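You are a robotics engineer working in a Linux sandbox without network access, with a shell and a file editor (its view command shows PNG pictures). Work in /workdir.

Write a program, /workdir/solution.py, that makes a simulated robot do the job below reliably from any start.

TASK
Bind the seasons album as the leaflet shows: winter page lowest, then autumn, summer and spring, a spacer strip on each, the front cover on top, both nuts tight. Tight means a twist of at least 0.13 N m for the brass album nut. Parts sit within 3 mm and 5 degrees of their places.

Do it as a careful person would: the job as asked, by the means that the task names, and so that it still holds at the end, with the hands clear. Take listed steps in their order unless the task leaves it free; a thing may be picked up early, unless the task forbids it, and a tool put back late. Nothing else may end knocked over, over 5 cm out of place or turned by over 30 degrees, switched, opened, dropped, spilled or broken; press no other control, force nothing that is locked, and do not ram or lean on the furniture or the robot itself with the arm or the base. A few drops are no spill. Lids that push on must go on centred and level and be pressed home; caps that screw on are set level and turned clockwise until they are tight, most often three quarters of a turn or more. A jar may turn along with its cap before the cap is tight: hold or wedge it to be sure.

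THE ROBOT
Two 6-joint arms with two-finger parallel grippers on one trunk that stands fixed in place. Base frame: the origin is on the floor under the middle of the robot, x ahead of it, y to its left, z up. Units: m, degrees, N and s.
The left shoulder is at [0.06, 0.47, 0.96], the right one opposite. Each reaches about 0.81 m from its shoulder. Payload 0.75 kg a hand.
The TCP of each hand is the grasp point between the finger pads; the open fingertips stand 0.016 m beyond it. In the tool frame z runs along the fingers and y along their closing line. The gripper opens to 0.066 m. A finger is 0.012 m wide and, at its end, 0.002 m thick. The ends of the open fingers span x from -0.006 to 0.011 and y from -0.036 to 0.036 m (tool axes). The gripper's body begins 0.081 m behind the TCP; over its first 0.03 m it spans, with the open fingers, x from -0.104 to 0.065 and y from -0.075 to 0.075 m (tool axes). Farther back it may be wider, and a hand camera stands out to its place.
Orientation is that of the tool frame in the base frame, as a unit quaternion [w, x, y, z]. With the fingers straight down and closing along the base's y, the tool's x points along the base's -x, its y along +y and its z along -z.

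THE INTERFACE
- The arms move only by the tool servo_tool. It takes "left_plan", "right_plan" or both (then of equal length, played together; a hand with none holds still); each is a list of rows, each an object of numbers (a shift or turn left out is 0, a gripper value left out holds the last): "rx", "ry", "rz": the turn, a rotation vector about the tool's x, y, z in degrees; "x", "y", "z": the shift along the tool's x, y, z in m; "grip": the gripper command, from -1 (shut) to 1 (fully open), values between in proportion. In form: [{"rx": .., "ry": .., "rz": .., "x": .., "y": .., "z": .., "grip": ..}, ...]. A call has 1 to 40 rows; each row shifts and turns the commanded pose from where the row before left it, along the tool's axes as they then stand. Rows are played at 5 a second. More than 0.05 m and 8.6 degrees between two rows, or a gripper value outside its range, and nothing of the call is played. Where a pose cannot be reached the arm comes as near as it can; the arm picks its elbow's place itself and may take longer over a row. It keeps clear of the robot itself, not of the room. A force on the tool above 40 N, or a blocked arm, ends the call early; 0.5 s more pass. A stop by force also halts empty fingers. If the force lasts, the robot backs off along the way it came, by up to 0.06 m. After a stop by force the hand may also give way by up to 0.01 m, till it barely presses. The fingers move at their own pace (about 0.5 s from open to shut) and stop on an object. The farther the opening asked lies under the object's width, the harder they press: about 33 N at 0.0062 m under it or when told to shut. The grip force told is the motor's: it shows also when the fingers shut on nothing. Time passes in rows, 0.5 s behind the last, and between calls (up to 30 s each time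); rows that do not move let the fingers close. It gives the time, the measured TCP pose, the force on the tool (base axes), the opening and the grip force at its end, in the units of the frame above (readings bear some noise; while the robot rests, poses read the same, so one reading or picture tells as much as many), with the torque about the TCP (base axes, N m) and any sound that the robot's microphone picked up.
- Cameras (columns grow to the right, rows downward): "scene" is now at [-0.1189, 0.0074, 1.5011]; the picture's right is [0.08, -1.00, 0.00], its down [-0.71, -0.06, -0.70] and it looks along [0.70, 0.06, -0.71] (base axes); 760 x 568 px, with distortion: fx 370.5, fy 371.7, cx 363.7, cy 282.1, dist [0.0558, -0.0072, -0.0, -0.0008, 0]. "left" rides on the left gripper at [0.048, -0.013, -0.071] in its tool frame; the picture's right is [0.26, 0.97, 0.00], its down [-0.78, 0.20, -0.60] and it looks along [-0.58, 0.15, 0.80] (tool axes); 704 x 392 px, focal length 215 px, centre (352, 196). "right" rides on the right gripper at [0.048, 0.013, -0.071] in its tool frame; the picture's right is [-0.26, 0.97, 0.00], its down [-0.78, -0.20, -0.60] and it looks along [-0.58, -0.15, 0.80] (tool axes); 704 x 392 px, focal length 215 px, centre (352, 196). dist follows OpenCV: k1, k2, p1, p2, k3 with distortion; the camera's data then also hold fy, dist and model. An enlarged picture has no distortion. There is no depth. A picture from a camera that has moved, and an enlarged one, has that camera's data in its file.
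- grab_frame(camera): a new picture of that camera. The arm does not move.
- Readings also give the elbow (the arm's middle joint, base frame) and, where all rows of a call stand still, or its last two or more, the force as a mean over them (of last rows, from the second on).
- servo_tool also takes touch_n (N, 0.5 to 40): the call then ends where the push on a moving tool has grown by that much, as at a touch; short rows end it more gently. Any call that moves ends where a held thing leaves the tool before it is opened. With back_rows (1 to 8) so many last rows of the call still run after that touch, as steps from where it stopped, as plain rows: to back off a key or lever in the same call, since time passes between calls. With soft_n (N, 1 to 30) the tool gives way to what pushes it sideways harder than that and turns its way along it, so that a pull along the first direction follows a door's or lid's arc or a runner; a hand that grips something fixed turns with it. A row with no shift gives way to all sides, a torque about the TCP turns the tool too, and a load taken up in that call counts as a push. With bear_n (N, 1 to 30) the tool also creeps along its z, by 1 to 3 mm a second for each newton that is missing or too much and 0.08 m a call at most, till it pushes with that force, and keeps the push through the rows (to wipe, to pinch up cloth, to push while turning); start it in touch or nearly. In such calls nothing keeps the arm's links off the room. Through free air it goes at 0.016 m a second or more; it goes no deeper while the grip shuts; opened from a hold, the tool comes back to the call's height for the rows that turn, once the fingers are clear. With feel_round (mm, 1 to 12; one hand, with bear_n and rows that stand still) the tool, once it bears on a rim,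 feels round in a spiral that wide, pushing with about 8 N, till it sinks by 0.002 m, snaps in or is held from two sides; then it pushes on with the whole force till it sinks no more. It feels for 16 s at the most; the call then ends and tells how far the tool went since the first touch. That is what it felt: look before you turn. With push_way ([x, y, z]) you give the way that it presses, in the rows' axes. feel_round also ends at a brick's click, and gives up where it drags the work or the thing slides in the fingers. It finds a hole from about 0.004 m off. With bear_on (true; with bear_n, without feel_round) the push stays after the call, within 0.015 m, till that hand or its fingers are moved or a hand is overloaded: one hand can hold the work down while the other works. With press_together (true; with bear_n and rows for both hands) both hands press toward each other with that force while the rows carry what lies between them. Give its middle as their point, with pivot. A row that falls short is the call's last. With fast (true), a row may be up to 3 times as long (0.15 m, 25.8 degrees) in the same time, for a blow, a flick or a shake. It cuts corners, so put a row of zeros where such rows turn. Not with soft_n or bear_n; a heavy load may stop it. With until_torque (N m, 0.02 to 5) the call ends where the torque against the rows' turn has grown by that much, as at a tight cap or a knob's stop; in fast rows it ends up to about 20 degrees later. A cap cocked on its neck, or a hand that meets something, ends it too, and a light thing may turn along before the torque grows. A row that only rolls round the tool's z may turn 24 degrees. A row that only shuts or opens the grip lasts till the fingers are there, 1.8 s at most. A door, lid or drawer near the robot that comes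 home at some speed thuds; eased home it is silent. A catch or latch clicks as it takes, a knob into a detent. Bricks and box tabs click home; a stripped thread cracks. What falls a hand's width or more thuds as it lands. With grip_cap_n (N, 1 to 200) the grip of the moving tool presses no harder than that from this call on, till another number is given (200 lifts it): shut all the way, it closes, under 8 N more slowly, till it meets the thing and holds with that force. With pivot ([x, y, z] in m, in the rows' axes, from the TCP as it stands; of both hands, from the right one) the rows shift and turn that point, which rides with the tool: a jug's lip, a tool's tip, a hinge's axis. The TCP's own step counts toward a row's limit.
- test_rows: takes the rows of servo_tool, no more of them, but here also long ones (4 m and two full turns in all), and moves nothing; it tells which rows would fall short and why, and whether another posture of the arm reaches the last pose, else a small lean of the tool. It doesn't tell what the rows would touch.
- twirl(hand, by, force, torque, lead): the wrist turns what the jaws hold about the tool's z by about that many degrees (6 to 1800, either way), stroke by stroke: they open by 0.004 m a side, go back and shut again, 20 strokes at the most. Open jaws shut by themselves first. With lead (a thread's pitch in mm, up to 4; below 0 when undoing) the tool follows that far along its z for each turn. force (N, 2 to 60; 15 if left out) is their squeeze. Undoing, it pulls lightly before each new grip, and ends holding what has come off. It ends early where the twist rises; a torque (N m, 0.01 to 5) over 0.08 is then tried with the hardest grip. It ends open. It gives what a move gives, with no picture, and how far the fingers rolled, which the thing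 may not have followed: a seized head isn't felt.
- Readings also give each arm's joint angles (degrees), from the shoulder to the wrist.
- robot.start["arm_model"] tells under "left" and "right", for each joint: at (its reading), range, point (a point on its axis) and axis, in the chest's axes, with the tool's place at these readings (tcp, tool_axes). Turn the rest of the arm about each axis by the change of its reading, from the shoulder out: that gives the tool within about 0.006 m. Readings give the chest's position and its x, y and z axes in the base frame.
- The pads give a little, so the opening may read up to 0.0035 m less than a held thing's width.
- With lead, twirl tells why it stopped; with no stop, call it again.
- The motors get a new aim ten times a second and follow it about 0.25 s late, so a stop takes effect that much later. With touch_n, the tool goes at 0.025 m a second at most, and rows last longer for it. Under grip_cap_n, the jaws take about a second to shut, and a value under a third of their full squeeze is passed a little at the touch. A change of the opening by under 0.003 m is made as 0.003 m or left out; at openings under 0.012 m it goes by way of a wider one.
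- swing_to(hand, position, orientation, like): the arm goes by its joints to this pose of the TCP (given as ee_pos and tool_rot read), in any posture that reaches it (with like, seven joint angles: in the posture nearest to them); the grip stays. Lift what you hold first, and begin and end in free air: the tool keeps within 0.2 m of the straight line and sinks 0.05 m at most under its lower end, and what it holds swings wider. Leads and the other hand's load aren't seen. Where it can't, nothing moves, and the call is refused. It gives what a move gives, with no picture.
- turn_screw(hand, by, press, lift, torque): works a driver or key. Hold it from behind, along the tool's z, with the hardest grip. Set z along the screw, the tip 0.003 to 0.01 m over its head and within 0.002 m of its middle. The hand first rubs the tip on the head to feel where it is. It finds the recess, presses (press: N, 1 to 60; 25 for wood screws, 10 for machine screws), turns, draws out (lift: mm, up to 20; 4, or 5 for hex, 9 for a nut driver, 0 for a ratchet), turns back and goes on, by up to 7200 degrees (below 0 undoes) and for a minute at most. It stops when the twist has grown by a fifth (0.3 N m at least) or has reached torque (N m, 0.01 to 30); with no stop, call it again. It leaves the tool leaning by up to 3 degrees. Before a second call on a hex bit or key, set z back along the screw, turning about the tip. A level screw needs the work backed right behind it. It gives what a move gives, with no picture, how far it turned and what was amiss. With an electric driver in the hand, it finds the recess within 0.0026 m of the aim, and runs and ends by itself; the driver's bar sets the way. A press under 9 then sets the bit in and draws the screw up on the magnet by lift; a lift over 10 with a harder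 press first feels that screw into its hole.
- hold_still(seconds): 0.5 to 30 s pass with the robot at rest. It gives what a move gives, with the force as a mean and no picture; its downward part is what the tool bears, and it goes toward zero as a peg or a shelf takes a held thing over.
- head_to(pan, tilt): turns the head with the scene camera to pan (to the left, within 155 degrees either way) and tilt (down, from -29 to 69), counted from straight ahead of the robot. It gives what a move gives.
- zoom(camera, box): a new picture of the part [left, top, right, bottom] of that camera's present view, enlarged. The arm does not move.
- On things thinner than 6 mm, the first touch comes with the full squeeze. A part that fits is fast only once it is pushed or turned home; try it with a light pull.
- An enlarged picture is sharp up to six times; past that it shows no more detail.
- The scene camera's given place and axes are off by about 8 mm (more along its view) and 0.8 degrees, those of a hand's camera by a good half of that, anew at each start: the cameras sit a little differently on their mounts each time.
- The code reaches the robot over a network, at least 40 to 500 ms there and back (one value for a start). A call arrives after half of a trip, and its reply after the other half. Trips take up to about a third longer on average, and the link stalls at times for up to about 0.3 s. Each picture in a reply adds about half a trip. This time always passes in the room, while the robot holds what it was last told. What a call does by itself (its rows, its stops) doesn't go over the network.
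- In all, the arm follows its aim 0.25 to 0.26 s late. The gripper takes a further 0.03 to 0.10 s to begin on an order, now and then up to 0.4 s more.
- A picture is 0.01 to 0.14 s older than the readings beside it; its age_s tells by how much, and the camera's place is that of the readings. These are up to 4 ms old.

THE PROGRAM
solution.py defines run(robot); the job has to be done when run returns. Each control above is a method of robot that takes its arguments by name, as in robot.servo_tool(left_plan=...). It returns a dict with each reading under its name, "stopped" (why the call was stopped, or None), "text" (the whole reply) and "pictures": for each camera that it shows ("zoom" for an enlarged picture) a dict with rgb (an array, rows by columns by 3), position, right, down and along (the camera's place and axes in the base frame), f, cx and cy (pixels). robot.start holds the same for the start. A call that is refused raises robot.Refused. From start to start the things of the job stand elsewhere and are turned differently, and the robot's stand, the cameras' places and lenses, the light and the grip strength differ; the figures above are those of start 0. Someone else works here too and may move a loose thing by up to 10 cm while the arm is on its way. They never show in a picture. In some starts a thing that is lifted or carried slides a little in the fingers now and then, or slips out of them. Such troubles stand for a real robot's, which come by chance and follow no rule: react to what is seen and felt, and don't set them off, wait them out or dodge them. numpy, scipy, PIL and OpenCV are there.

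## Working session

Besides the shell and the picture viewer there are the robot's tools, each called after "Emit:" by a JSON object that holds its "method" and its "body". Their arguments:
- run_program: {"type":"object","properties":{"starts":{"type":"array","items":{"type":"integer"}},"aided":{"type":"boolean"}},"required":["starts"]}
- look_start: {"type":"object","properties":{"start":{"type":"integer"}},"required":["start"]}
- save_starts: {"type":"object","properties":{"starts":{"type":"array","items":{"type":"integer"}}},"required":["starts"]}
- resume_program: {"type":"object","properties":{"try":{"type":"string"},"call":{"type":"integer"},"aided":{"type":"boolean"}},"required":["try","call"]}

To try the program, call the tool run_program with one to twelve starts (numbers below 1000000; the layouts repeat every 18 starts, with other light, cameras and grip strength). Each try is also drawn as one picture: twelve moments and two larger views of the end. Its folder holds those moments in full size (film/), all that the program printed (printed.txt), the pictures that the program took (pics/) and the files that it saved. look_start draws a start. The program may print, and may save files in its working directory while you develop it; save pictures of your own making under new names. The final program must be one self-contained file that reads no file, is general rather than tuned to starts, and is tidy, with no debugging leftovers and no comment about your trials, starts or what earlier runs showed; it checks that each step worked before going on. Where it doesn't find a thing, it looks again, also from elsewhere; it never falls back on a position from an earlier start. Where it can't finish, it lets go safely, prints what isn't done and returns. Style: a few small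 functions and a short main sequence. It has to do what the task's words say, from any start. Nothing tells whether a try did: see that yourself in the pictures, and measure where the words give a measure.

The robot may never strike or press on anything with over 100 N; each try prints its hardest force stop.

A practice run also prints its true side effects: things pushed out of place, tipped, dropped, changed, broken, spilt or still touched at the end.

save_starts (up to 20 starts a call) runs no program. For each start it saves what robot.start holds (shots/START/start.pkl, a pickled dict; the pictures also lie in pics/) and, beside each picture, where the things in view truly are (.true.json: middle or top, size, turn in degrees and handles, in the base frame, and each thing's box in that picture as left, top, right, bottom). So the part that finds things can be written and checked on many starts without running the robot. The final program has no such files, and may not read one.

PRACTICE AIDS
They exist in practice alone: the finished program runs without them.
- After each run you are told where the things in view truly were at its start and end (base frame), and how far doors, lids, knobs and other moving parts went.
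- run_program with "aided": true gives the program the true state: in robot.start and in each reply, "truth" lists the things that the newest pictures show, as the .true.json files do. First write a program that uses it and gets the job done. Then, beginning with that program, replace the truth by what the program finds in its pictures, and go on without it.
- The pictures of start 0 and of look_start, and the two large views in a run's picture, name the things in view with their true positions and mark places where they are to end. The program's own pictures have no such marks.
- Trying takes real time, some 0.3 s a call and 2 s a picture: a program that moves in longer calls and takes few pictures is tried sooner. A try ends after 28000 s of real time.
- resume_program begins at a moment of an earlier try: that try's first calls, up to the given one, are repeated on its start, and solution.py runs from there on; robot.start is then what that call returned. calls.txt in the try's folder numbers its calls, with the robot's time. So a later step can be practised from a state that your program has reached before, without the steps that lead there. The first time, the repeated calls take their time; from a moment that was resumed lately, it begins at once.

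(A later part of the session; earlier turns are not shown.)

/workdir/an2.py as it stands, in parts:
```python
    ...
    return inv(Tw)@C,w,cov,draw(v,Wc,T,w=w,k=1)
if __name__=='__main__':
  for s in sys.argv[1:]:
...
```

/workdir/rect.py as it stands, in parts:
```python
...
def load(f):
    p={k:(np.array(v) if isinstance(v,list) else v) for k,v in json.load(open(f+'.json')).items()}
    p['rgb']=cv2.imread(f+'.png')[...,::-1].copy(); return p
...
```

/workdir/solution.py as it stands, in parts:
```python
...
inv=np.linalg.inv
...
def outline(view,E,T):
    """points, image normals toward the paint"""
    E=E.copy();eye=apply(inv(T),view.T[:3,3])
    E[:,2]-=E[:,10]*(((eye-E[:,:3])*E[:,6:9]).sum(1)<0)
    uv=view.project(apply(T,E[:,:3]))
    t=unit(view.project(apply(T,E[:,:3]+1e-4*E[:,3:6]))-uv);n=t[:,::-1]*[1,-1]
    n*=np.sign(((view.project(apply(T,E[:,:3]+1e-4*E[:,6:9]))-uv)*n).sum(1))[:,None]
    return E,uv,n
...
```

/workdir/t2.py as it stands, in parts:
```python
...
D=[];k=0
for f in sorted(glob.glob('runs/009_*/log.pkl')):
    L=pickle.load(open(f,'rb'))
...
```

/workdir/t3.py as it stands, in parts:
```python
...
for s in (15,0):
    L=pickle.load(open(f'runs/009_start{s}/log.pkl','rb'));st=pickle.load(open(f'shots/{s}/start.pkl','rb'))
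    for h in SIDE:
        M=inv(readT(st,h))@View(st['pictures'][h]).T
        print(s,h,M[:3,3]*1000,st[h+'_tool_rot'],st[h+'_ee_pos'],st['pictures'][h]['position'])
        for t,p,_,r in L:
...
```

View /workdir/v/b.png

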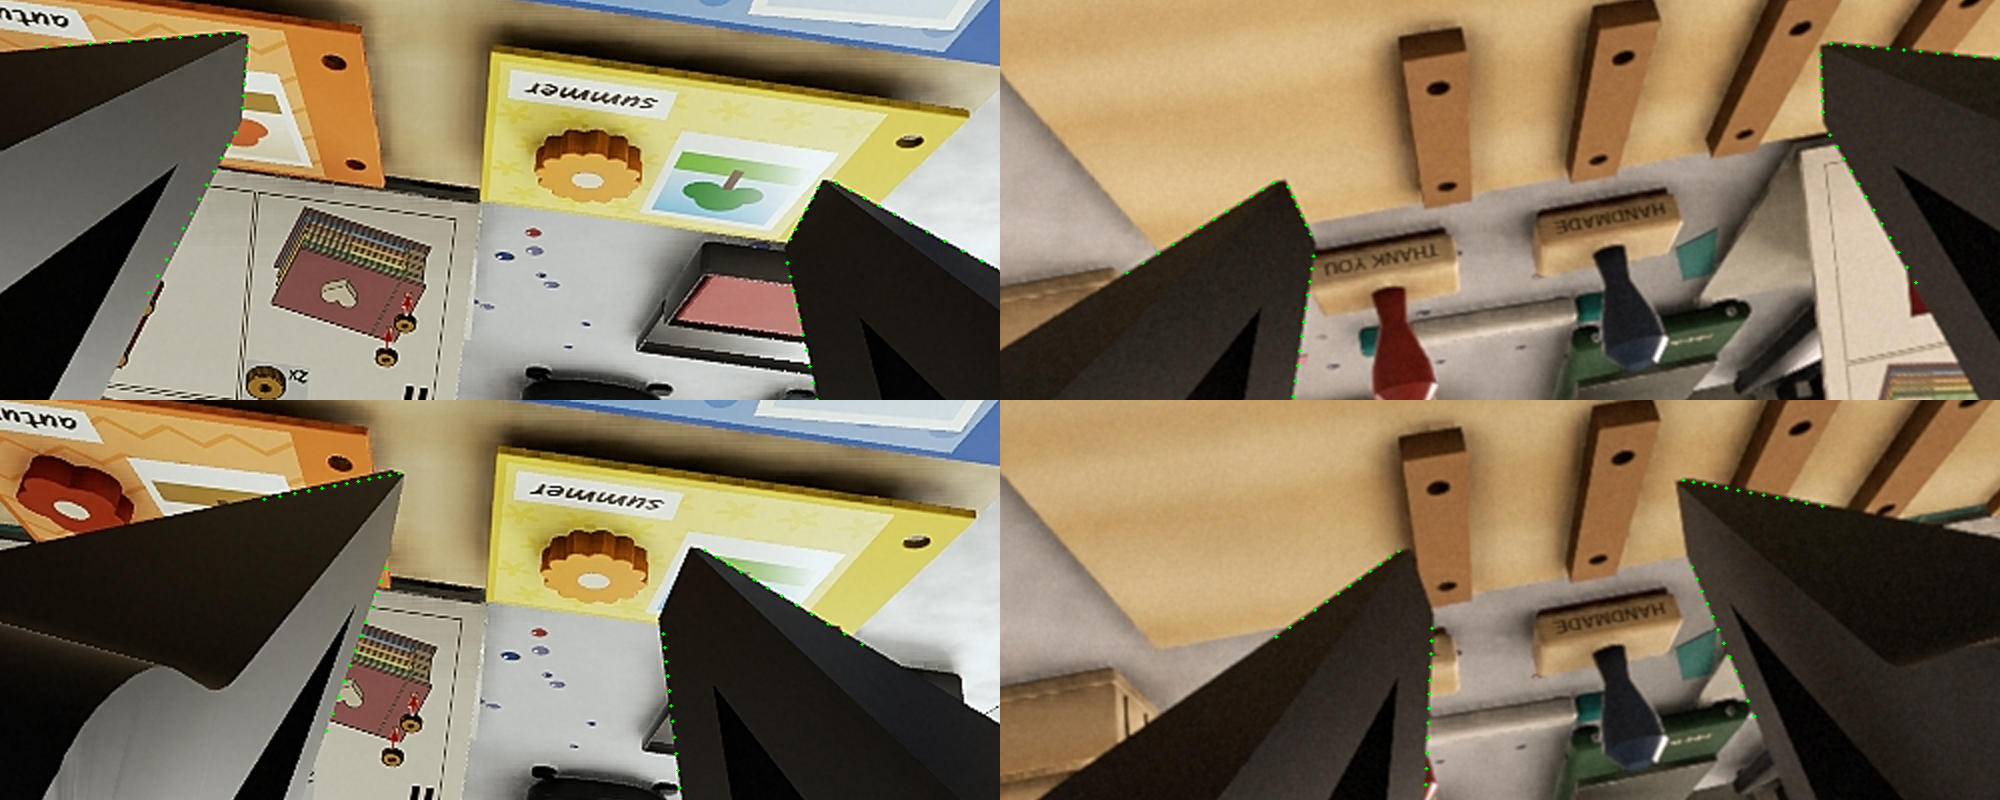

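```bash
cd /workdir && mkdir -p old && cp kin.py vis.py see.py old/ && cat > kin.py <<'E'
"""Binds the seasons album with two soft, loosely calibrated arms.

The scene camera maps the parts, and each arm is calibrated against that map through its own camera.
Every part is then picked, measured in the fingers, lined up over the posts and lowered.
Lengths are in metres and angles in radians, unless a name or comment says otherwise.
"""
import cv2
import numpy as np
from numpy.linalg import inv, norm
from scipy.optimize import least_squares
from scipy.spatial.transform import Rotation


class Trouble(Exception):
    """A step that didn't work."""


# ---------------------------------------------------------------- poses

def rot_z(a):
    return np.array([[np.cos(a), -np.sin(a), 0], [np.sin(a), np.cos(a), 0], [0, 0, 1]])


def rot_y(a):
    return np.array([[np.cos(a), 0, np.sin(a)], [0, 1, 0], [-np.sin(a), 0, np.cos(a)]])


def pose(R=np.eye(3), p=0):
    T = np.eye(4)
    T[:3, :3], T[:3, 3] = R, p
    return T


def shift(x=0, y=0, z=0):
    return pose(p=[x, y, z])


def twist(d):
    return pose(cv2.Rodrigues(np.array(d[3:], float))[0], d[:3])


def untwist(T):
    return np.r_[T[:3, 3], Rotation.from_matrix(T[:3, :3]).as_rotvec()]


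def apply(T, points):
    return points @ T[:3, :3].T + T[:3, 3]


def unit(v):
    return v / (norm(v, axis=-1, keepdims=True) + 1e-12)


def heading(T):
    return np.arctan2(T[1, 0], T[0, 0])


def levelled(T):
    return pose(rot_z(heading(T)), T[:3, 3])


def pointing(azimuth, lean):
    """A hand whose fingers point down, leaning out toward an azimuth with its camera behind."""
    return rot_z(azimuth) @ rot_y(np.pi - lean)


# ---------------------------------------------------------------- the arms' geometry

SIDE = {'left': 1, 'right': -1}
LINKS = np.array([[0, 0, 0], [.05955, 0, .3], [0, 0, 0], [0, 0, .3], [0, 0, 0], [0, 0, .2]])
TIP = shift(.0025, 0, .016)     # the point between the fingers' ends, from the TCP
OPEN = .066


def shoulder(hand):
    return np.array([.06, .47 * SIDE[hand], .96])


def chain(hand, q):
    """The TCP's pose, and each joint's place and axis."""
    R, p, places, axes = np.eye(3), shoulder(hand), [], []
    for k, (angle, link) in enumerate(zip(q, LINKS)):
        bends = k in (1, 2, 4)
        places.append(p)
        axes.append(R[:, 1 if bends else 2])
        R = R @ (rot_y(angle) if bends else rot_z(angle))
        p = p + R @ link
    return pose(R, p), np.array(places), np.array(axes)


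def forward(hand, q):
    return chain(hand, q)[0]


def inverse(hand, T):
    """Joint angles for a TCP pose; beyond its reach the arm is stretched out."""
    wrist = T[:3, 3] - LINKS[5, 2] * T[:3, 2] - shoulder(hand)
    upper, fore, crank = norm(LINKS[1]), LINKS[3, 2], np.arctan2(LINKS[1, 0], LINKS[1, 2])
    yaw = np.arctan2(wrist[1], wrist[0])
    bend = np.arccos(np.clip((wrist @ wrist - upper ** 2 - fore ** 2) / (2 * upper * fore), -1, 1))
    lift = np.arctan2(norm(wrist[:2]), wrist[2]) - np.arctan2(fore * np.sin(bend), upper + fore * np.cos(bend))
    M = (rot_z(yaw) @ rot_y(lift + bend)).T @ T[:3, :3]
    return np.array([yaw, lift - crank, bend + crank, np.arctan2(M[1, 2], M[0, 2]),
                     np.arccos(np.clip(M[2, 2], -1, 1)), np.arctan2(M[2, 1], -M[2, 0])])


def weight_torque(hand, q):
    """What the arm's own weight asks of each joint, roughly (N m)."""
    T, places, axes = chain(hand, q)
    masses = np.array([.8, .7, .7]) * (np.array([1, 2, 5]) >= np.arange(6)[:, None])
    centres = np.array([places[1:3].mean(0), places[3:5].mean(0), apply(T, np.array([-.01, 0, -.12]))])
    moment = masses @ centres - masses.sum(1)[:, None] * places
    return 9.8 * (moment[:, 0] * axes[:, 1] - moment[:, 1] * axes[:, 0])


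def true_tip(hand, q, errors):
    """Where the fingertips truly are, given the joints' offsets and sag and the shoulder's shift."""
    q = q + errors[:6] + errors[6:12] * weight_torque(hand, q)
    return shift(*errors[12:15]) @ forward(hand, q) @ TIP


def read_pose(reply, hand):
    return pose(Rotation.from_quat(np.roll(reply[hand + '_tool_rot'], -1)).as_matrix(), reply[hand + '_ee_pos'])


E
cat > vis.py <<'E'
from kin import *
# ---------------------------------------------------------------- the parts' outlines
# An outline has a row for each bit of edge, in the part's frame (origin: the middle of its top face):
# place (0:3), tangent (3:6), the way to its paint (6:9), which paint (9), the depth of the side wall
# that shows below it (10) and, for the flanks of a round rod, the signed radius (11).

def rectangle(x, y, width, height, degrees=0):
    corners = np.array([[-1, -1], [1, -1], [1, 1], [-1, 1]]) * [width / 2, height / 2]
    return corners @ rot_z(np.radians(degrees))[:2, :2].T + [x, y]


def circle(x, y, radius, sides=14):
    a = np.arange(sides) * 2 * np.pi / sides
    return np.c_[np.cos(a), np.sin(a)] * radius / np.cos(np.pi / sides) + [x, y]


def edges(corners, z=0, paint=0, inside=1, wall=0, step=4):
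    """The edge round an anticlockwise polygon, in mm."""
    rows = []
    for a, b in zip(np.array(corners), np.roll(corners, -1, 0)):
        count, (tx, ty) = max(1, round(norm(b - a) / step)), unit(b - a)
        rows += [[*(a + (b - a) * (k + .5) / count), z, tx, ty, 0, -ty * inside, tx * inside, 0, paint, wall, 0]
                 for k in range(count)]
    return rows


def holes(x):
    return edges(circle(x, 30, 3.6), inside=-1) + edges(circle(x, -30, 3.6), inside=-1)


def posts(lowest):
    return [[-56, y, z, 0, 0, 1, 0, 0, 0, 1, 0, r] for y in (-30, 30) for z in range(lowest, 59, 2) for r in (-2.5, 2.5)]


def metres(rows):
    return np.array(rows, float) / [1000, 1000, 1000, 1, 1, 1, 1, 1, 1, 1, 1000, 1000]


def page(photo_turn):
    return metres(edges(rectangle(0, 0, 130, 90), wall=3) + holes(-56)
                  + edges(rectangle(8.6, 0, 106, 84.6), inside=-1, step=6)
                  + edges(rectangle(35.3, -31.6, 46, 14), paint=1)
                  + edges(rectangle(-16.2, 8.5, 47, 56.2, photo_turn), paint=1)
                  + edges(circle(31, 2, 5, 10), z=9, paint=1))


def fingers(gap):
    """The fingers' silhouettes as the hand's camera sees them, from the point between their ends."""
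    rows = []
    for s in (1, -1):
        for x, way, inward in ((.0053, [.21, s * .41, -1], [-1, 0, 0]), (-.0053, [-.29, s * .07, -1], [0, s, 0])):
            rows += [[*(t * np.array(way) + [x, s * gap / 2, 0]), *unit(np.array(way)), *inward, s + 1, 0, 0]
                     for t in np.linspace(.002, .024, 12)]
        rows += [[x, s * gap / 2, 0, 1, 0, 0, 0, s, 0, s + 1, 0, 0] for x in np.linspace(-.004, .004, 8)]
    return np.array(rows)


HEART = [(10, -25.6), (14, -18.5), (26.5, -7.5), (29.2, -1), (26.5, 6), (19.5, 8.4), (12.5, 5.5), (10, 1),
         (7.5, 5.5), (.5, 8.4), (-6.5, 6), (-9.2, -1), (-6.5, -7.5), (6, -18.5)]
OUTLINE = dict(
    winter=page(5), autumn=page(2), summer=page(-1), spring=page(-4),
    cover=metres(edges(rectangle(0, 0, 136, 96), wall=4) + holes(-56) + edges(HEART, z=10, paint=1)),
    strip=metres(edges(rectangle(0, 0, 18, 90), wall=9, step=3) + holes(0)),
    nut=metres(edges(circle(0, 0, 10.8, 24), wall=10) + edges(circle(0, 0, 2.8, 8), paint=1)),
    back=metres(edges(rectangle(0, 0, 121.5, 82), inside=-1) + edges(rectangle(0, 0, 136, 96), step=6) + posts(4)))
COLOUR = dict(winter=(47, 9, -45), autumn=(66, 22, 53), summer=(85, -10, 63), spring=(53, -38, 32),   # Lab
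              cover=(27, 30, 11), strip=(50, 9, 28), nut=(30, 9, 28), back=(27, 30, 11))
THICK = dict(winter=.003, autumn=.003, summer=.003, spring=.003, cover=.004, strip=.009, nut=.010, back=.004)
PAGES = ('winter', 'autumn', 'summer', 'spring')
FLATS = PAGES + ('cover',)
REST = .008     # the bars that pages and cover are laid out on


# ---------------------------------------------------------------- seeing

def camera_pose(picture):
    u, _, v = np.linalg.svd(np.c_[picture['right'], picture['down'], picture['along']])
    return pose(u @ v, picture['position'])


class View:
    """A picture, and the pose of the camera that took it."""

    def __init__(self, picture, T):
        self.picture, self.T = picture, T
        self.rgb = picture['rgb'].astype('f4') / 255
        self.lab = cv2.cvtColor(cv2.GaussianBlur(self.rgb, (0, 0), .8), cv2.COLOR_RGB2Lab)

    def project(self, points):
        p, local = self.picture, apply(inv(self.T), points)
        x = local[..., :2] / np.maximum(local[..., 2:], 1e-3)
        if 'dist' in p:
            k1, k2, p1, p2, k3 = p['dist']
            r = (x * x).sum(-1, keepdims=True)
            x = x * (1 + k1 * r + k2 * r ** 2 + k3 * r ** 3) + 2 * x * (x @ [p2, p1])[..., None] + r * [p2, p1]
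        return x * [p['f'], p.get('fy', p['f'])] + [p['cx'] - .5, p['cy'] - .5]

    def at(self, pixels):
        return cv2.remap(self.lab, pixels.astype('f4'), None, cv2.INTER_LINEAR, borderValue=(np.nan,) * 3)

    def hide(self, points):
        """Blanks what lies behind these points' hull."""
        hull = cv2.convexHull(np.clip(self.project(points), -9000, 9000).astype('i4'))
        self.lab[cv2.fillConvexPoly(np.zeros(self.lab.shape[:2], 'u1'), hull, 1) > 0] = np.nan


def silhouette(view, outline, T):
    """An outline's points as seen from the camera, their pixels, and the picture's way to their paint."""
    points, tangent, inward = outline[:, :3].copy(), outline[:, 3:6], outline[:, 6:9]
    to_eye = apply(inv(T), view.T[:3, 3]) - points
    points[:, 2] -= outline[:, 10] * ((to_eye * inward).sum(1) < 0)
    flank = np.cross(tangent, to_eye)
    flank = unit(flank) * outline[:, 11:]
    points += flank
    pixels, ahead, within = (view.project(apply(T, points + 1e-4 * d)) for d in (0, tangent, inward - unit(flank)))
    normals = unit(ahead - pixels)[:, ::-1] * [1, -1]
    return points, pixels, normals * np.sign(((within - pixels) * normals).sum(1))[:, None]


def edge_candidates(view, paints, pixels, normals, reach):
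    """Offsets along each normal at which an edge lies, weighed by its strength and the paint beside it."""
    s = np.arange(-reach - 4, reach + 5)
    profile = view.at(pixels[:, None] + s[:, None] * normals[:, None]) * [.7, 1, 1]
    slope = norm(profile[:, 2:] - profile[:, :-2], axis=2)
    a, b, c = slope[:, 2:-4], slope[:, 3:-3], slope[:, 4:-2]
    offsets = s[4:-4] + .5 * (a - c) / np.minimum(a - 2 * b + c, -1e-6)
    weights = ((b > a) & (b >= c)) * b * b / (b * b + 16)
    beside = profile[:, 7:-1] * [.6, 1, 1]
    seen = np.isfinite(beside[:, reach, 0] + b[:, reach])
    for paint in np.unique(paints[seen]):
        mine = paints == paint
        weights[mine] /= 1 + ((beside[mine] - np.median(beside[mine & seen, reach], 0)) ** 2).sum(2) / 200
    return np.nan_to_num(offsets), np.nan_to_num(weights), seen


class Fit:
    """An outline matched to a picture's edges, starting from a pose that is off by about `spread`."""

    def __init__(self, view, outline, start, reach=8, spread=(.01, .01, .01, .1, .1, .1)):
        T, prior = start, np.diag(1 / np.square(spread))
        for reach in (reach, max(4, reach // 2), 3):
            points, pixels, normals = silhouette(view, outline, T)
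            offsets, weights, seen = edge_candidates(view, outline[:, 9], pixels, normals, reach)
            J = np.stack([((view.project(apply(T @ twist(1e-5 * e), points)) - pixels) * normals).sum(1) / 1e-5
                          for e in np.eye(6)], 1)
            step, gone = np.zeros(6), untwist(inv(start) @ T)
            for blur in np.geomspace(reach * .6, max(.7, reach * .2), 8):
                pull = weights * np.exp(-.5 * ((offsets - (J @ step)[:, None]) / blur) ** 2)
                JW = J.T / (pull.sum(1) + .15) / max(blur, 1) ** 2
                self.info = JW * pull.sum(1) @ J
                step = np.linalg.solve(self.info + prior, JW @ (pull * offsets).sum(1) - prior @ gone)
            T = T @ twist(step)
        self.T, self.hits = T, pull.max(1)
        self.seen = seen.mean()
        self.match = self.hits.sum() / max(seen.sum(), .25 * len(seen))


def colour_guesses(view, kind, near, reach, count):
    """The likeliest flat poses of a part round a point, by its colour, with their scores."""
    cell = .002
    steps = np.arange(-reach - .08, reach + .08, cell)
    grid = np.dstack([*np.meshgrid(steps, steps, indexing='ij'), np.zeros((len(steps),) * 2)]) + near
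    white = np.percentile(view.rgb.reshape(-1, 3), 95, 0).astype('f4')
    lab = cv2.cvtColor(np.clip(view.rgb / white * .86, 0, 1), cv2.COLOR_RGB2Lab)
    off = cv2.remap(lab, view.project(grid).astype('f4'), None, cv2.INTER_LINEAR) - COLOUR[kind]
    hue, chroma = unit(np.array(COLOUR[kind][1:])), norm(COLOUR[kind][1:])
    off = off @ np.array([[1 / 14, 0, 0], [0, *hue / (.3 * chroma)], [0, -hue[1] / 8, hue[0] / 8]]).T
    alike = cv2.blur(np.exp(-.5 * (off ** 2).sum(2)).astype('f4'), (2, 2))
    rim = OUTLINE[kind][(OUTLINE[kind][:, [2, 9]] == 0).all(1)]
    turns, scores = np.radians(np.arange(0, 1 if kind == 'nut' else 180, 5)), []
    for turn in turns:
        kernel = np.zeros((101, 101), 'f4')
        for depth in (.003, -.005):
            i = np.round((rim[:, :3] + depth * rim[:, 6:9]) @ rot_z(turn).T / cell).astype(int) + 50
            np.add.at(kernel, (i[:, 0], i[:, 1]), np.sign(depth) / len(rim))
        scores.append(cv2.filter2D(alike, -1, kernel, borderType=cv2.BORDER_CONSTANT))
    best, turn = np.max(scores, 0) * (abs(grid - near).max(2) < reach), turns[np.argmax(scores, 0)]
    for _ in range(count):
        i = np.unravel_index(best.argmax(), best.shape)
        yield best[i], pose(rot_z(turn[i]), grid[i])
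        best[norm(grid - grid[i], axis=2) < .02] = 0


def detect(view, kind, near, reach, count=1):
    """Fits of the parts of a kind that lie round a point, the best first."""
    found = []
    for score, T in colour_guesses(view, kind, near, reach, count + 2):
        if score > .2 and all(norm((T - f.T)[:2, 3]) > .02 for _, f in found):
            fit = max((Fit(view, OUTLINE[kind], T @ pose(rot_z(a)), 8, (.01, .01, .005, .05, .05, .1))
                       for a in (0, np.pi)), key=lambda f: f.match)
            if score * fit.match > (.12 if kind == 'back' else .21):
                found.append((score * fit.match, fit))
    return [fit for _, fit in sorted(found, key=lambda f: -f[0])[:count]]


E
cat > dbg.py <<'E'
from vis import *
np.set_printoptions(precision=2,suppress=True,linewidth=200)
MD=np.array([1e3,1e3,1e3,57.3,57.3,57.3])
def draw(view,M,T,im=None,k=1,w=None):
    if im is None: im=cv2.resize(view.picture['rgb'][...,::-1],None,fx=k,fy=k,interpolation=cv2.INTER_CUBIC)
    E,uv,n=silhouette(view,M,T)
    for i,(u,v) in enumerate((uv+.5)*k-.5):
        if abs(u)+abs(v)<1e4: cv2.circle(im,(int(u*16),int(v*16)),16,(0,255,0) if w is None or w[i]>.2 else (0,0,255),-1,cv2.LINE_AA,4)
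    return im
E
cat > t5.py <<'E'
import pickle,glob,time,sys
from dbg import *
H=list(SIDE)
def top(k): return THICK[k]+REST*(k in FLATS)
def root(info,floor=(.0002,.0002,.0002,.002,.002,.002)):
    return np.linalg.cholesky(inv(inv(info+np.eye(6))+np.diag(np.square(floor)))).T
def soft(r,c=3): return r/(1+r@r/c**2)**.35
def bundle(things,obs,x,mounts,sag=1,base=1):
    n=len(things)
    def cam(x,who):
        if who[0]=='scene': return who[1]@twist(x[1:7])
        e=x[7+21*H.index(who[0]):][:21]
        return true_tip(who[0],who[1],e)@mounts[who[0]]@twist(e[15:])
    def res(x):
        Ts=[T@twist(x[49+6*i:][:6]) for i,(k,T) in enumerate(things)]
        R=[[(x[0]-.75)/.03],x[1:7]/[.008,.008,.012,.012,.012,.012]]
        for j in(0,1): R.append(x[7+21*j:][:21]/([.03]*3+[.06]*3+[.003*sag]*3+[.02*sag]*3+[.002*base]*3+[.005]*3+[.008]*3))
        for (k,_),T in zip(things,Ts): R.append(soft(np.array([(T[2,3]-x[0]-top(k))/.0002,T[0,2]/.002,T[1,2]/.002])))
        C={}
        for who,i,Z,L in obs:
            if id(who) not in C: C[id(who)]=inv(cam(x,who))
            P=C[id(who)]@Ts[i] if i>=0 else inv(mounts[who[0]]@twist(x[7+21*H.index(who[0]):][15:21]))
            D=Z@P;R.append(soft(L@np.r_[D[:3,3],D[2,1],D[0,2],D[1,0]]))
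        return np.concatenate(R)
    r=least_squares(res,x,x_scale='jac',max_nfev=25,ftol=1e-3)
    return r.x,cam,[(k,T@twist(r.x[49+6*i:][:6])) for i,(k,T) in enumerate(things)],r.cost
def mask(v,T,gap):
    for s in(1,-1): v.hide(apply(T,np.array([[x*(.0065+.3*t),s*(gap/2-.001+y*(.002+.5*t)),.001-t] for t in(0,.055) for x in(-1,1) for y in(0,1)])))
if __name__=='__main__':
 for f in sorted(glob.glob('runs/009_*/log.pkl'))[int(sys.argv[1])::2]:
    L=pickle.load(open(f,'rb'));t0=time.time();st=pickle.load(open('shots/'+f.split('start')[1].split('/')[0]+'/start.pkl','rb'))
    mounts={h:inv(read_pose(st,h)@TIP)@camera_pose(st['pictures'][h]) for h in H}
    vs=[View(p,camera_pose(p)) for t,p,_,r in L if t in('wide','tile','album')];S=('scene',vs[0].T)
    B=detect(vs[0],'back',[.48,.05,.753],.3)[0].T;things=[('back',B)];obs=[]
    def note(who,v,i,fit): obs.append((who,i,inv(fit.T)@v.T,root(fit.info)))
    note(S,vs[3],0,Fit(vs[3],OUTLINE['back'],B,14))
    for v,sg in zip(vs[1:],(1,-1)):
        for kind in FLATS+('strip',):
            for F in detect(v,kind,B[:3,3]+[-.05,.23*sg,top(kind)-.004],.17,{'strip':4,'nut':2}.get(kind,1)):
                if all(norm((F.T-T)[:2,3])>.02 for _,T in things): things.append((kind,F.T));note(S,v,len(things)-1,F)
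    x=np.zeros(49+6*len(things));x[0]=.75
    def solve():
        global x,cam,things
        x,cam,things,c=bundle(things,obs,x,mounts);x[49:]=0;return c
    c=solve();print(f,len(things),c,x[0]*1e3,x[1:7]*MD,things[0][1][:3,3]*1e3,time.time()-t0);ims=[]
    views=[]
    for h in H:
        p,r=[(p,r) for t,p,_,r in L if t==h+'zoom'][0];v=View(p,mounts[h])
        F=max((Fit(v,fingers(OPEN),shift(a,b),16,(.006,.006,.006,.01,.01,.01)) for a in(-.008,0,.008) for b in(-.006,0,.006)),key=lambda f:f.match)
        note((h,np.zeros(6)),v,-1,F);print('  fingers',round(F.match,2),untwist(F.T)*MD)
        for t,p,_,r in L:
            if t==h:
                who=(h,inverse(h,read_pose(r,h)));v=View(p,cam(x,who));mask(v,v.T@inv(mounts[h])@F.T,OPEN);views.append((who,v,r));o=[]
                for i,(k,T) in enumerate(things):
                    if k in FLATS and np.isfinite(v.at(silhouette(v,OUTLINE[k],T)[1][None])[0,:,0]).mean()>.6:
                        for G in detect(v,k,T[:3,3],.05): note(who,v,i,G);o.append(f'{k} {G.match:.2f}')
                print('    ',*o,end='|')
        print()
    c=solve();print('  first',c,time.time()-t0)
    for rnd in(6,4):
      obs=[o for o in obs if o[0] is S or o[1]<0];ims=[]
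      for who,v,r in views:
        v.T=cam(x,who);im=v.picture['rgb'][...,::-1].copy();im[np.isnan(v.lab[...,0])]//=3
        for i,(k,T) in enumerate(things):
            if norm((T-v.T)[:3,3])<.36:
                G=Fit(v,OUTLINE[k],T,rnd,(.003,.003,.003,.02,.02,.02))
                if G.seen>.4 and G.match>.4: note(who,v,i,G);draw(v,OUTLINE[k],G.T,im,1,G.hits)
        ims.append(im[:260])
      c=solve();print('  next',len(obs),c,time.time()-t0)
    print('  ',x[0]*1e3,things[0][1][:3,3]*1e3)
    for j in(0,1): e=x[7+21*j:][:21];print('  ',e[:6]*57.3,e[6:12]*57.3,e[12:15]*1e3,e[15:]*MD)
    pickle.dump((things,obs,x,mounts,views),open(f.replace('log','obs'),'wb'))
    cv2.imwrite(f.replace('log.pkl','fit.png'),np.hstack([np.vstack(ims[:6]),np.vstack(ims[6:])]))
E
export OMP_NUM_THREADS=1 OPENBLAS_NUM_THREADS=1; python3 t5.py 0 > o0.txt & python3 t5.py 1 >o1.txt; wait; cut -c1-230 o0.txt
```

```text
runs/009_start0/log.pkl 7 43.46471850434284 746.0100988823835 [-0.01 -0.2  -0.46 -0.38 -0.2   0.2 ] [607.43  30.69 750.03] 2.740356683731079
  fingers 0.28 [ 0.55  2.81  4.82 -0.63  0.22  0.59]
    |    |    |    |    |     cover 0.77|
  fingers 0.58 [-1.42  7.53 -0.34 -0.13  0.01  0.85]
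    |    |    |    |    |    |
  first 49.5411676226003 4.656425476074219
  next 18 86.19587488734858 6.6106884479522705
  next 30 136.06834043135808 9.690669536590576
   748.9103613300158 [599.11  52.23 752.94]
   [-0.44  0.1   0.5   0.92  0.72 -0.12] [ 0.    0.02 -0.05 -0.22 -1.16 -0.02] [ 0.99  0.15 -0.29] [-2.84  2.45 -3.74 -0.18  0.05 -0.75]
   [ 0.15 -1.56  0.47  1.17 -1.06  4.3 ] [-0.    0.09  0.06  0.63  1.19 -0.02] [-0.57 -0.23  0.42] [-6.87 -1.25 -5.04  0.32  0.27  0.22]
runs/009_start13/log.pkl 10 30.511936599057194 751.1938247575711 [-0.01  0.06  0.16 -0.09 -0.02  0.01] [558.34 107.26 755.22] 2.518507242202759
  fingers 0.85 [ 3.86  0.23 -3.95 -0.32  0.04  0.43]
     summer 0.65|    |     cover 0.83|    |    |    |
  fingers 0.49 [-3.45 -5.37  2.6   0.9  -0.52 -0.87]
    |    |     spring 0.61|    |    |    |
  first 40.237377825660374 5.666008949279785
  next 57 162.55210017137495 8.456695556640625
  next 62 163.9673559899757 10.093507528305054
   750.4585246806826 [555.71  90.9  754.6 ]
   [-1.21  0.25 -0.09  0.05 -1.76 -1.14] [ 0.   -0.02 -0.08  0.51  0.35 -0.  ] [-0.32  1.76  1.13] [-0.8   0.96  5.17  0.34 -0.03 -0.44]
   [-1.5  -1.12  1.    2.1   2.08 -1.3 ] [-0.    0.05 -0.04 -0.4  -0.61 -0.04] [ 0.61 -1.34 -0.97] [ 2.74 -3.17 -1.79  0.5  -0.09  0.16]
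runs/009_start2/log.pkl 10 23.40865987983621 751.7947152957291 [ 0.    0.07  0.24  0.18 -0.29  0.19] [456.42   1.96 755.82] 2.6161108016967773
  fingers 0.38 [ 6.21 -0.08 -0.66 -0.6  -0.09  1.09]
    |    |     cover 0.77|    |    |    |
  fingers 0.9 [ 5.7  -0.05 -0.92  0.3   0.18 -0.15]
    |    |    |    |    |    |
  first 28.959304989391526 5.8147642612457275
  next 29 101.85813060867561 8.814121961593628
  next 56 136.6104652278866 11.506704568862915
   749.2775509592434 [451.65   5.26 753.36]
   [0.01 0.14 0.   1.08 2.67 0.04] [-0.   -0.02 -0.02 -0.56 -1.21 -0.01] [ 0.52  1.51 -1.08] [ 0.28  2.98  6.91 -0.03  0.2  -0.16]
   [-0.58 -0.32  0.21  3.51 -0.24  3.01] [-0.    0.03  0.03 -0.09 -0.05  0.  ] [-0.16 -1.26  1.32] [ 1.85  3.8   4.05  0.07 -0.24  0.19]
runs/009_start5/log.pkl 10 23.009761442931385 754.7786140028336 [ 0.    0.18  0.65  0.37 -0.32  0.19] [508.93 157.   758.8 ] 2.6822092533111572
  fingers 0.84 [-1.95 -1.01 -2.21  0.09 -0.15  0.15]
     summer 0.59|    |     cover 0.74|    |    |     cover 0.74|
  fingers 0.59 [ 3.56  6.79 -3.73 -0.34  0.14  0.67]
    |    |    |    |    |    |
  first 32.39927532843171 7.554086923599243
  next 60 219.02347423656713 11.083495140075684
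  next 66 162.86527314964619 13.566129922866821
   749.5805224972568 [501.37 151.23 753.6 ]
   [ 0.69  0.24  0.57 -0.73  1.75 -0.22] [-0.    0.01 -0.2   1.01  0.84  0.03] [0.44 0.03 1.99] [ 1.07 -2.96 -0.11 -0.14  0.49  0.12]
   [-0.   -0.88  0.78  1.06  0.23  0.12] [-0.    0.04 -0.1  -0.72 -1.16 -0.04] [ 0.06  0.33 -1.66] [-4.85 -0.74  7.65 -0.29  0.22 -0.03]
```

View /workdir/runs/009_start0/fit.png

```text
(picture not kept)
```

```bash
cd /workdir && cat > t6.py <<'E'
import pickle,glob
from dbg import *
for s in (5,13,10,15):
    things,obs,x,mounts,views=pickle.load(open(f'runs/009_start{s}/obs.pkl','rb'))
    for who,v,r in views[::2]:
        white=np.percentile(v.rgb.reshape(-1,3),95,0).astype('f4')
        lab=cv2.cvtColor(np.clip(v.rgb/white*.86,0,1),cv2.COLOR_RGB2Lab);o=[]
        for k,T in things:
            if k in PAGES:
                uv=v.project(apply(T,np.array([[-.056,0,0],[.058,0.02,0]])))
                if np.isfinite(v.at(uv[None])).all(): o.append(k[:3]+str(cv2.remap(lab,uv[None].astype('f4'),None,0)[0].round().astype(int).tolist()).replace(' ',''))
        print(s,who[0],(white*255).round(),*o)
E
python3 t6.py
```

```text
5 left [208. 202. 196.] aut[[62,26,56],[72,11,41]] sum[[82,-12,68],[85,-11,51]]
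5 left [216. 209. 199.] aut[[65,21,55],[74,8,40]] sum[[84,-12,66],[88,-10,48]]
5 left [225. 218. 208.] aut[[62,21,54],[76,6,38]]
5 right [196. 192. 185.] win[[57,5,-34],[63,2,-39]] aut[[63,22,50],[77,10,42]] sum[[90,-12,35],[91,-15,50]] spr[[63,-45,33],[78,-30,19]]
5 right [211. 215. 211.] spr[[57,-43,33],[69,-28,20]]
5 right [219. 222. 219.]
13 left [227. 218. 210.] aut[[59,25,53],[68,12,41]] sum[[81,-12,66],[85,-12,55]]
13 left [227. 217. 207.]
13 left [239. 228. 215.]
13 right [181. 172. 165.] win[[62,5,-32],[62,2,-38]] aut[[64,20,47],[73,8,43]] sum[[91,-14,36],[91,-14,52]]
13 right [181. 180. 174.] spr[[56,-40,32],[69,-26,23]]
13 right [199. 197. 190.]
10 left [182. 168. 151.] aut[[58,29,54],[71,14,43]] spr[[49,-37,31],[66,-2,21]]
10 left [189. 176. 160.] win[[41,16,-52],[47,9,-46]] sum[[84,-12,68],[84,-11,51]]
10 left [186. 172. 155.]
10 right [203. 191. 178.] win[[44,11,-41],[70,1,-36]] aut[[65,17,44],[77,12,42]] sum[[91,-14,36],[67,-5,48]]
10 right [216. 212. 200.] spr[[53,-39,33],[67,-26,23]]
10 right [216. 207. 194.]
15 left [241. 221. 205.] aut[[60,24,55],[69,11,40]]
15 left [241. 222. 208.]
15 left [226. 209. 192.]
15 right [212. 201. 184.] aut[[89,-8,47],[42,20,35]]
15 right [215. 205. 191.] spr[[54,-40,33],[53,-30,26]]
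15 right [237. 225. 211.]
```

```bash
cd /workdir && python3 - <<'E'
s=open('vis.py').read()
s=s.replace("winter=(47, 9, -45), autumn=(66, 22, 53), summer=(85, -10, 63), spring=(53, -38, 32)","winter=(52, 6, -42), autumn=(68, 16, 48), summer=(85, -11, 58), spring=(61, -35, 27)")
s=s.replace("""    rim = OUTLINE[kind][(OUTLINE[kind][:, [2, 9]] == 0).all(1)]
""","""    rim = OUTLINE[kind] if kind == 'back' else OUTLINE[kind][OUTLINE[kind][:, 10] > 0]
    rim = rim[rim[:, 9] == 0]
""")
s=s.replace("for depth in (.003, -.005):","for depth in (.0035, -.005):")
s=s.replace('''def colour_guesses(''','''def find_fingers(view):
    """The open fingers in a hand camera's view whose pose is given from their ends."""
    outline = fingers(OPEN)
    _, pixels, normals = silhouette(view, outline, pose())
    starts = [pose(p=view.T[:3, :3] @ d * .001) for d in np.mgrid[-16:17, -16:17, -15:16:5].reshape(3, -1).T]
    pixels = np.array([view.project(apply(T, outline[:, :3])) for T in starts])
    darker = np.nan_to_num(view.at(pixels - 2 * normals) - view.at(pixels + 2 * normals))[..., 0]
    start = starts[np.clip(darker, -20, 20).sum(1).argmax()]
    return Fit(view, outline, start, 4, (.004, .004, .004, .01, .01, .01))


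def colour_guesses(''')
s=s.replace("(.01, .01, .005, .05, .05, .1))","(.01, .01, .01, .08, .08, .1))")
open('vis.py','w').write(s)
s=open('t5.py').read()
a=s.index("        p,r=[(p,r)");b=s.index("        note((h,np.zeros")
s=s[:a]+"""        P=[p for t,p,_,r in L if t==h];v=View(dict(P[0],rgb=np.mean([p['rgb'] for p in P],0)),mounts[h]);F=find_fingers(v)
"""+s[b:]
open('t5.py','w').write(s)
E
export OMP_NUM_THREADS=1 OPENBLAS_NUM_THREADS=1; python3 t5.py 0 > o0.txt & python3 t5.py 1 >o1.txt; wait; cut -c1-230 o0.txt; grep -E 'fing|runs' o1.txt
```

```text
runs/009_start0/log.pkl 10 49.432775690196735 746.0497049284701 [-0.02 -0.21 -0.46 -0.13 -0.44  0.43] [613.03  35.49 750.07] 2.690979242324829
  fingers 0.92 [ 3.59  3.66  1.1  -0.2  -0.08  0.29]
     autumn 0.57 summer 0.67|     winter 0.63 summer 0.46|     winter 0.61 autumn 0.62 summer 0.48|     autumn 0.54|     autumn 0.65|     autumn 0.61 cover 0.76|
  fingers 0.93 [-4.38  4.21  7.79  0.26 -0.11 -0.49]
    |    |     spring 0.60|    |    |     spring 0.66|
  first 82.85686089156091 7.4343531131744385
  next 65 181.03138532875658 9.735478162765503
  next 65 174.4698710144238 11.072340965270996
   749.0016762663422 [607.55  53.67 753.24]
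   [ 0.22 -0.05  0.66  0.84  0.2  -0.01] [-0.    0.02 -0.17  0.7   0.37  0.02] [ 0.68 -0.66  0.81] [-4.54  2.88  0.32  0.2   0.14 -0.21]
   [-0.16 -0.39  0.22  1.27 -1.17  4.15] [ 0.    0.05 -0.15  0.5   0.52 -0.04] [-0.44  0.42 -0.83] [-4.77  2.02 -8.58  0.21 -0.31  0.36]
runs/009_start13/log.pkl 10 31.932261909905513 750.528427639458 [ 0.02  0.01  0.06 -0.12 -0.01  0.01] [558.21 107.21 754.55] 2.6555562019348145
  fingers 0.94 [ 3.84  0.22 -4.07 -0.29 -0.05  0.42]
     autumn 0.51 summer 0.65|     winter 0.62 summer 0.51 cover 0.79|     autumn 0.63 summer 0.46 cover 0.83|     autumn 0.57|     autumn 0.64|     autumn 0.60|
  fingers 0.91 [-1.76 -3.07 -2.29  0.35 -0.21 -0.12]
    |    |     spring 0.60|    |    |     spring 0.63|
  first 58.70916112998744 7.948171854019165
  next 64 166.73104529236335 11.10512900352478
  next 64 166.83106774520596 12.512245178222656
   749.0655287079196 [556.29  90.99 753.14]
   [-1.15  0.33 -0.11  0.04 -1.77 -1.19] [ 0.   -0.02 -0.08  0.51  0.35 -0.  ] [-0.3   1.66  0.12] [-0.75  0.93  5.23  0.34 -0.06 -0.39]
   [-1.53 -0.91  1.01  2.06  1.92 -1.27] [ 0.    0.05 -0.05  0.1  -0.08 -0.04] [ 0.55 -1.2   0.07] [ 2.6  -3.7  -0.6   0.44 -0.02  0.08]
runs/009_start2/log.pkl 10 38.85440054489927 751.5353650448499 [-0.    0.06  0.21  0.16 -0.29  0.19] [446.58   1.58 769.62] 2.721444606781006
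  fingers 0.88 [ 7.41 -2.24 -5.77  0.02  0.2   0.18]
     summer 0.61|     summer 0.53|     winter 0.59 autumn 0.56 cover 0.76|     autumn 0.59|    |     autumn 0.58|
  fingers 0.94 [ 5.67 -0.03 -1.17  0.2   0.08 -0.17]
    |    |     spring 0.66|    |    |     spring 0.74|
  first 57.23226962469435 7.205296754837036
  next 54 102.67739988910816 9.998224020004272
  next 55 103.21544835246091 11.452961921691895
   747.9382686177928 [440.94   3.12 765.93]
   [-0.1   0.72 -0.37  1.06  2.45  0.  ] [ 0.   -0.09  0.06  0.16 -0.43  0.03] [0.41 3.09 0.12] [ 0.38  2.31  8.6  -0.11  0.09 -0.09]
   [-0.61 -0.01  0.19  3.57 -0.18  3.02] [ 0.   -0.02 -0.01 -0.01  0.09  0.01] [-0.08 -2.89  0.11] [ 1.83  3.49  4.07  0.01 -0.21  0.18]
runs/009_start5/log.pkl 10 24.631619884843055 754.0487241472507 [ 0.    0.15  0.55  0.33 -0.32  0.19] [508.76 157.   758.07] 2.6948249340057373
  fingers 0.92 [-1.82 -1.03 -2.72  0.07 -0.11  0.16]
     autumn 0.44 summer 0.59|     winter 0.59 autumn 0.51 summer 0.47|     autumn 0.59 summer 0.47 cover 0.74|     autumn 0.52 summer 0.43 cover 0.70|     autumn 0.61 spring 0.53|     autumn 0.54 cover 0.75|
  fingers 0.93 [ 4.88  5.64 -7.79  0.03  0.24  0.18]
     spring 0.56|     spring 0.56|     spring 0.67|    |    |     spring 0.70|
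  first 70.75025515366858 8.477041006088257
  next 67 167.25826076662548 11.452472686767578
  next 67 159.4810811021051 12.929997444152832
   748.4822359788614 [501.89 151.92 752.49]
   [ 0.76  0.32  0.51 -0.72  1.76 -0.3 ] [ 0.    0.01 -0.2   0.99  0.82  0.02] [0.47 0.28 1.08] [ 1.21 -2.95 -0.19 -0.14  0.44  0.17]
   [ 0.02 -0.73  0.78  1.04 -0.02 -0.  ] [-0.    0.03 -0.1  -0.15 -0.44 -0.02] [-0.01  0.1  -0.72] [-4.57 -1.01  9.3  -0.25  0.15  0.01]
runs/009_start10/log.pkl 10 24.853506769178047 739.7949812726307 [ 0.02 -0.34 -1.45 -0.21  0.67 -0.35] [411.86 -52.79 743.82] 2.7702219486236572
  fingers 0.92 [-2.    0.26 -1.47 -0.12 -0.21  0.1 ]
  fingers 0.93 [ 0.24  1.67  2.59 -0.16 -0.03  0.41]
runs/009_start15/log.pkl 10 68.84170697460432 753.6212869190855 [-0.01  0.15  0.49  0.07 -0.84  0.53] [502.34  -8.48 771.19] 2.5801920890808105
  fingers 0.92 [-1.18 -6.44  0.2   0.18 -0.28  0.16]
  fingers 0.94 [-3.06  0.24  2.89  0.06 -0.1  -0.26]
runs/009_start4/log.pkl 10 27.001599431235185 754.2101595209315 [-0.21  0.13  0.57  0.35 -0.21  0.11] [555.9  -45.61 758.23] 2.8546974658966064
  fingers 0.93 [-8.14  0.84  6.44 -0.14 -0.14  0.14]
  fingers 0.91 [-0.74 -0.38 -5.52  0.25  0.03 -0.13]
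runs/009_start7/log.pkl 10 40.5872266746068 752.150072931226 [-0.    0.08  0.29  0.1   0.03 -0.02] [449.37  49.95 769.3 ] 2.6484105587005615
  fingers 0.89 [ 8.08 -5.57 -1.82 -0.15  0.06  0.29]
  fingers 0.95 [-0.37 -1.87  1.77 -0.08  0.02  0.29]
```

```bash
cd /workdir && cat > t6.py <<'E'
import pickle,glob
from dbg import *
ims=[]
for s in (2,15,7,13):
    L=pickle.load(open(f'runs/009_start{s}/log.pkl','rb'))
    vs=[View(p,camera_pose(p)) for t,p,_,r in L if t in('wide','tile','album')]
    B=detect(vs[0],'back',[.48,.05,.753],.3)[0];F=Fit(vs[3],OUTLINE['back'],B.T,14)
    print(B.T[:3,3]*1e3,B.match,heading(B.T),F.T[:3,3]*1e3,F.match)
    ims.append(draw(vs[3],OUTLINE['back'],F.T,None,2,F.hits)[230:960,400:1380])
cv2.imwrite('v/a.png',cv2.resize(np.vstack([np.hstack(ims[:2]),np.hstack(ims[2:])]),None,fx=.8,fy=.8,interpolation=cv2.INTER_AREA))
E
python3 t6.py
```

```text
[446.41  -2.46 765.64] 0.55749198280069 -1.5726855882113429 [443.94  -2.7  768.5 ] 0.35691473083584074
[505.1  -20.91 771.44] 0.569219769105461 -1.5774125274560946 [502.95 -20.78 773.77] 0.3686021857476311
[450.5   50.66 765.63] 0.5037676562477761 -1.5669186164894409 [447.6   50.28 769.11] 0.37392730758091053
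[553.23 105.66 764.26] 0.5334710462694583 -1.582273744172547 [546.32 104.9  771.63] 0.40353350653844444
```

View /workdir/v/a.png

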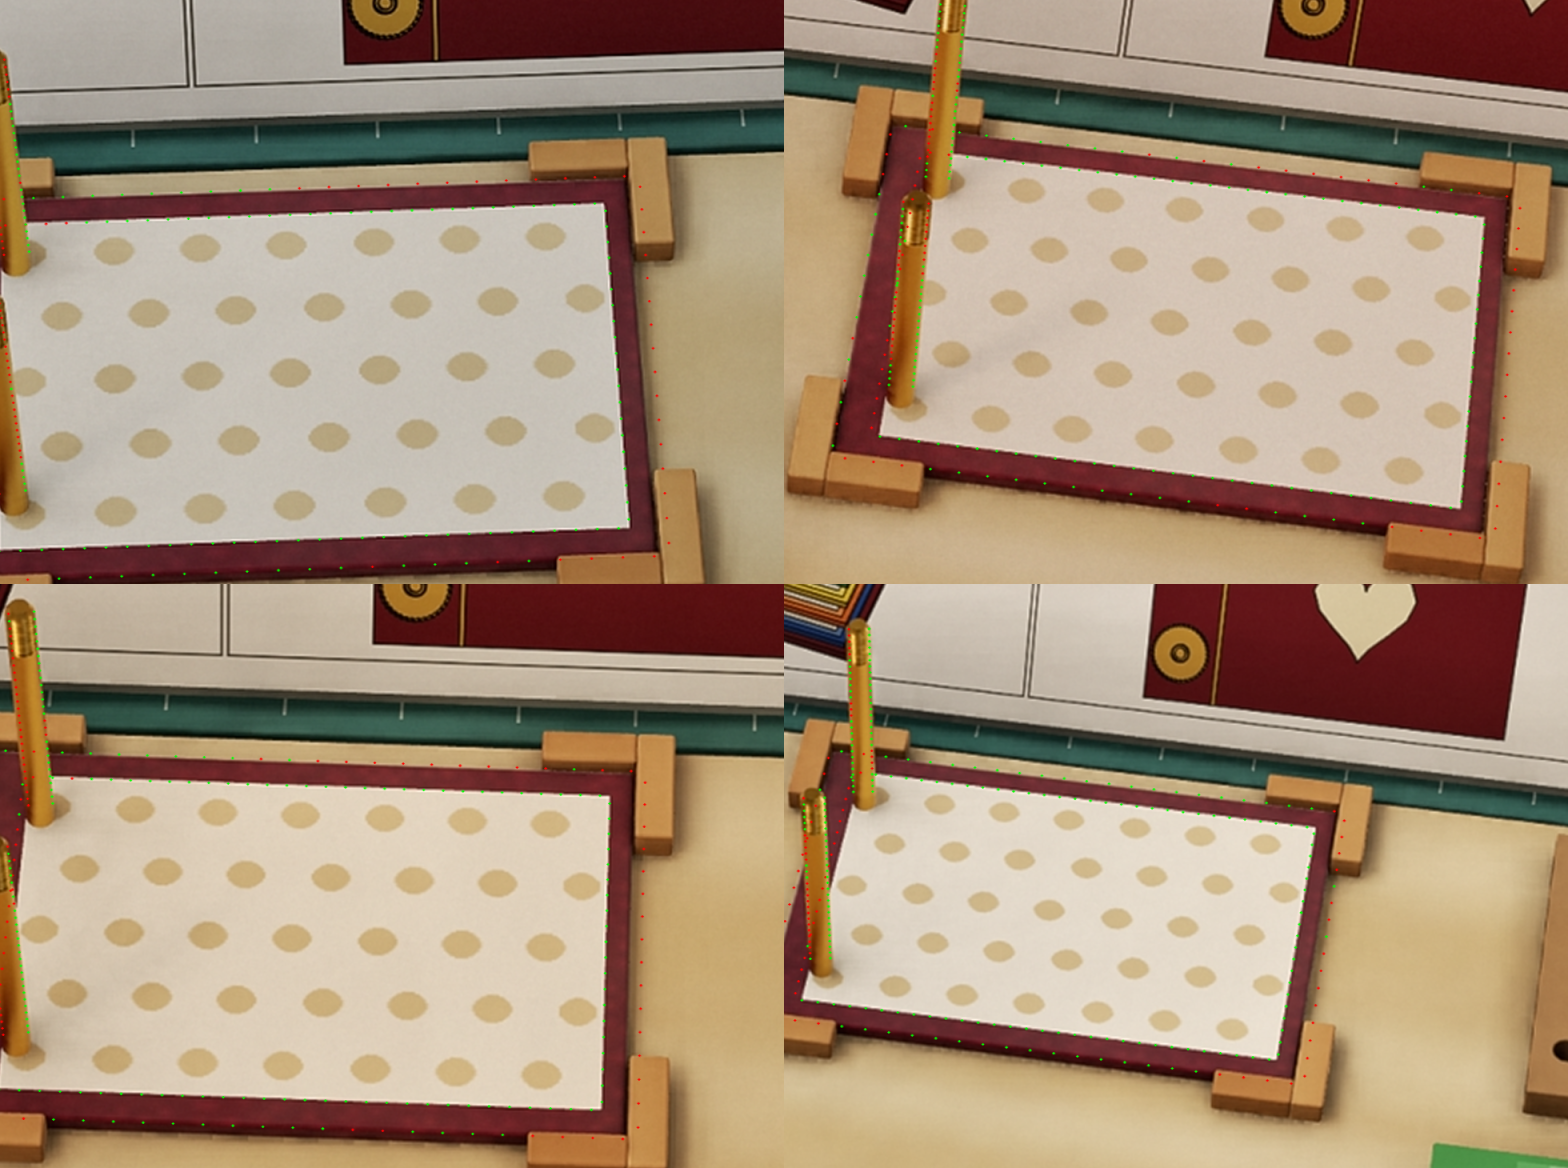

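```bash
cd /workdir && cat > t6.py <<'E'
import pickle,glob
from dbg import *
ims=[]
for s in (0,13,5,4,10):
    L=pickle.load(open(f'runs/009_start{s}/log.pkl','rb'))
    things,obs,x,mounts,views=pickle.load(open(f'runs/009_start{s}/obs.pkl','rb'))
    p=[p for t,p,_,r in L if t=='album'][0];v=View(p,camera_pose(p)@twist(x[1:7]))
    B=levelled(things[0][1]);B[2,3]=x[0]+.004
    def edge(P,d,lo,hi,k=1):
        t=np.arange(lo,hi,.05);pr=v.at(v.project(apply(B,(P[:,None]+t[:,None]*np.array(d))/1000))).mean(0)
        g=norm(np.gradient(cv2.GaussianBlur(pr,(1,0),0,sigmaY=3),axis=0),axis=1);return t[np.argmax(g)]
    X=np.c_[np.linspace(-35,35,40),np.zeros((40,2))];Y=X[:,[1,0,2]]*.6
    o=[edge(Y,[1,0,0],-72,-65),edge(Y*[1,.3,1],[1,0,0],-63,-59),edge(Y,[1,0,0],58,65),edge(Y,[1,0,0],65,72),edge(X-[0,0,4],[0,1,0],-52,-45),edge(X,[0,1,0],-44,-38),edge(X,[0,1,0],38,44),edge(X,[0,1,0],45,52)]
    o=np.array(o);print(s,o[:4]-(o[0]+o[3])/2,o[4:]-(o[4]+o[7])/2)
    u,w=np.meshgrid(np.arange(-80,80,.2),np.arange(58,-58,-.2))
    ims.append(cv2.remap(p['rgb'][...,::-1],v.project(apply(B,np.dstack([u,w,0*u])/1000)).astype('f4'),None,cv2.INTER_CUBIC))
cv2.imwrite('v/a.png',np.hstack(ims[:2]))
E
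python3 t6.py
```

```text
0 [-67.88 -62.47  63.02  67.88] [-47.48 -41.02  41.52  47.48]
13 [-67.88 -59.28  62.92  67.88] [-47.4  -40.95  41.5   47.4 ]
5 [-68.08 -59.67  62.82  68.08] [-47.58 -40.97  41.52  47.58]
4 [-67.83 -59.28  63.22  67.83] [-47.5  -41.05  41.6   47.5 ]
10 [-67.88 -59.48  63.17  67.88] [-47.7  -41.05  41.6   47.7 ]
```

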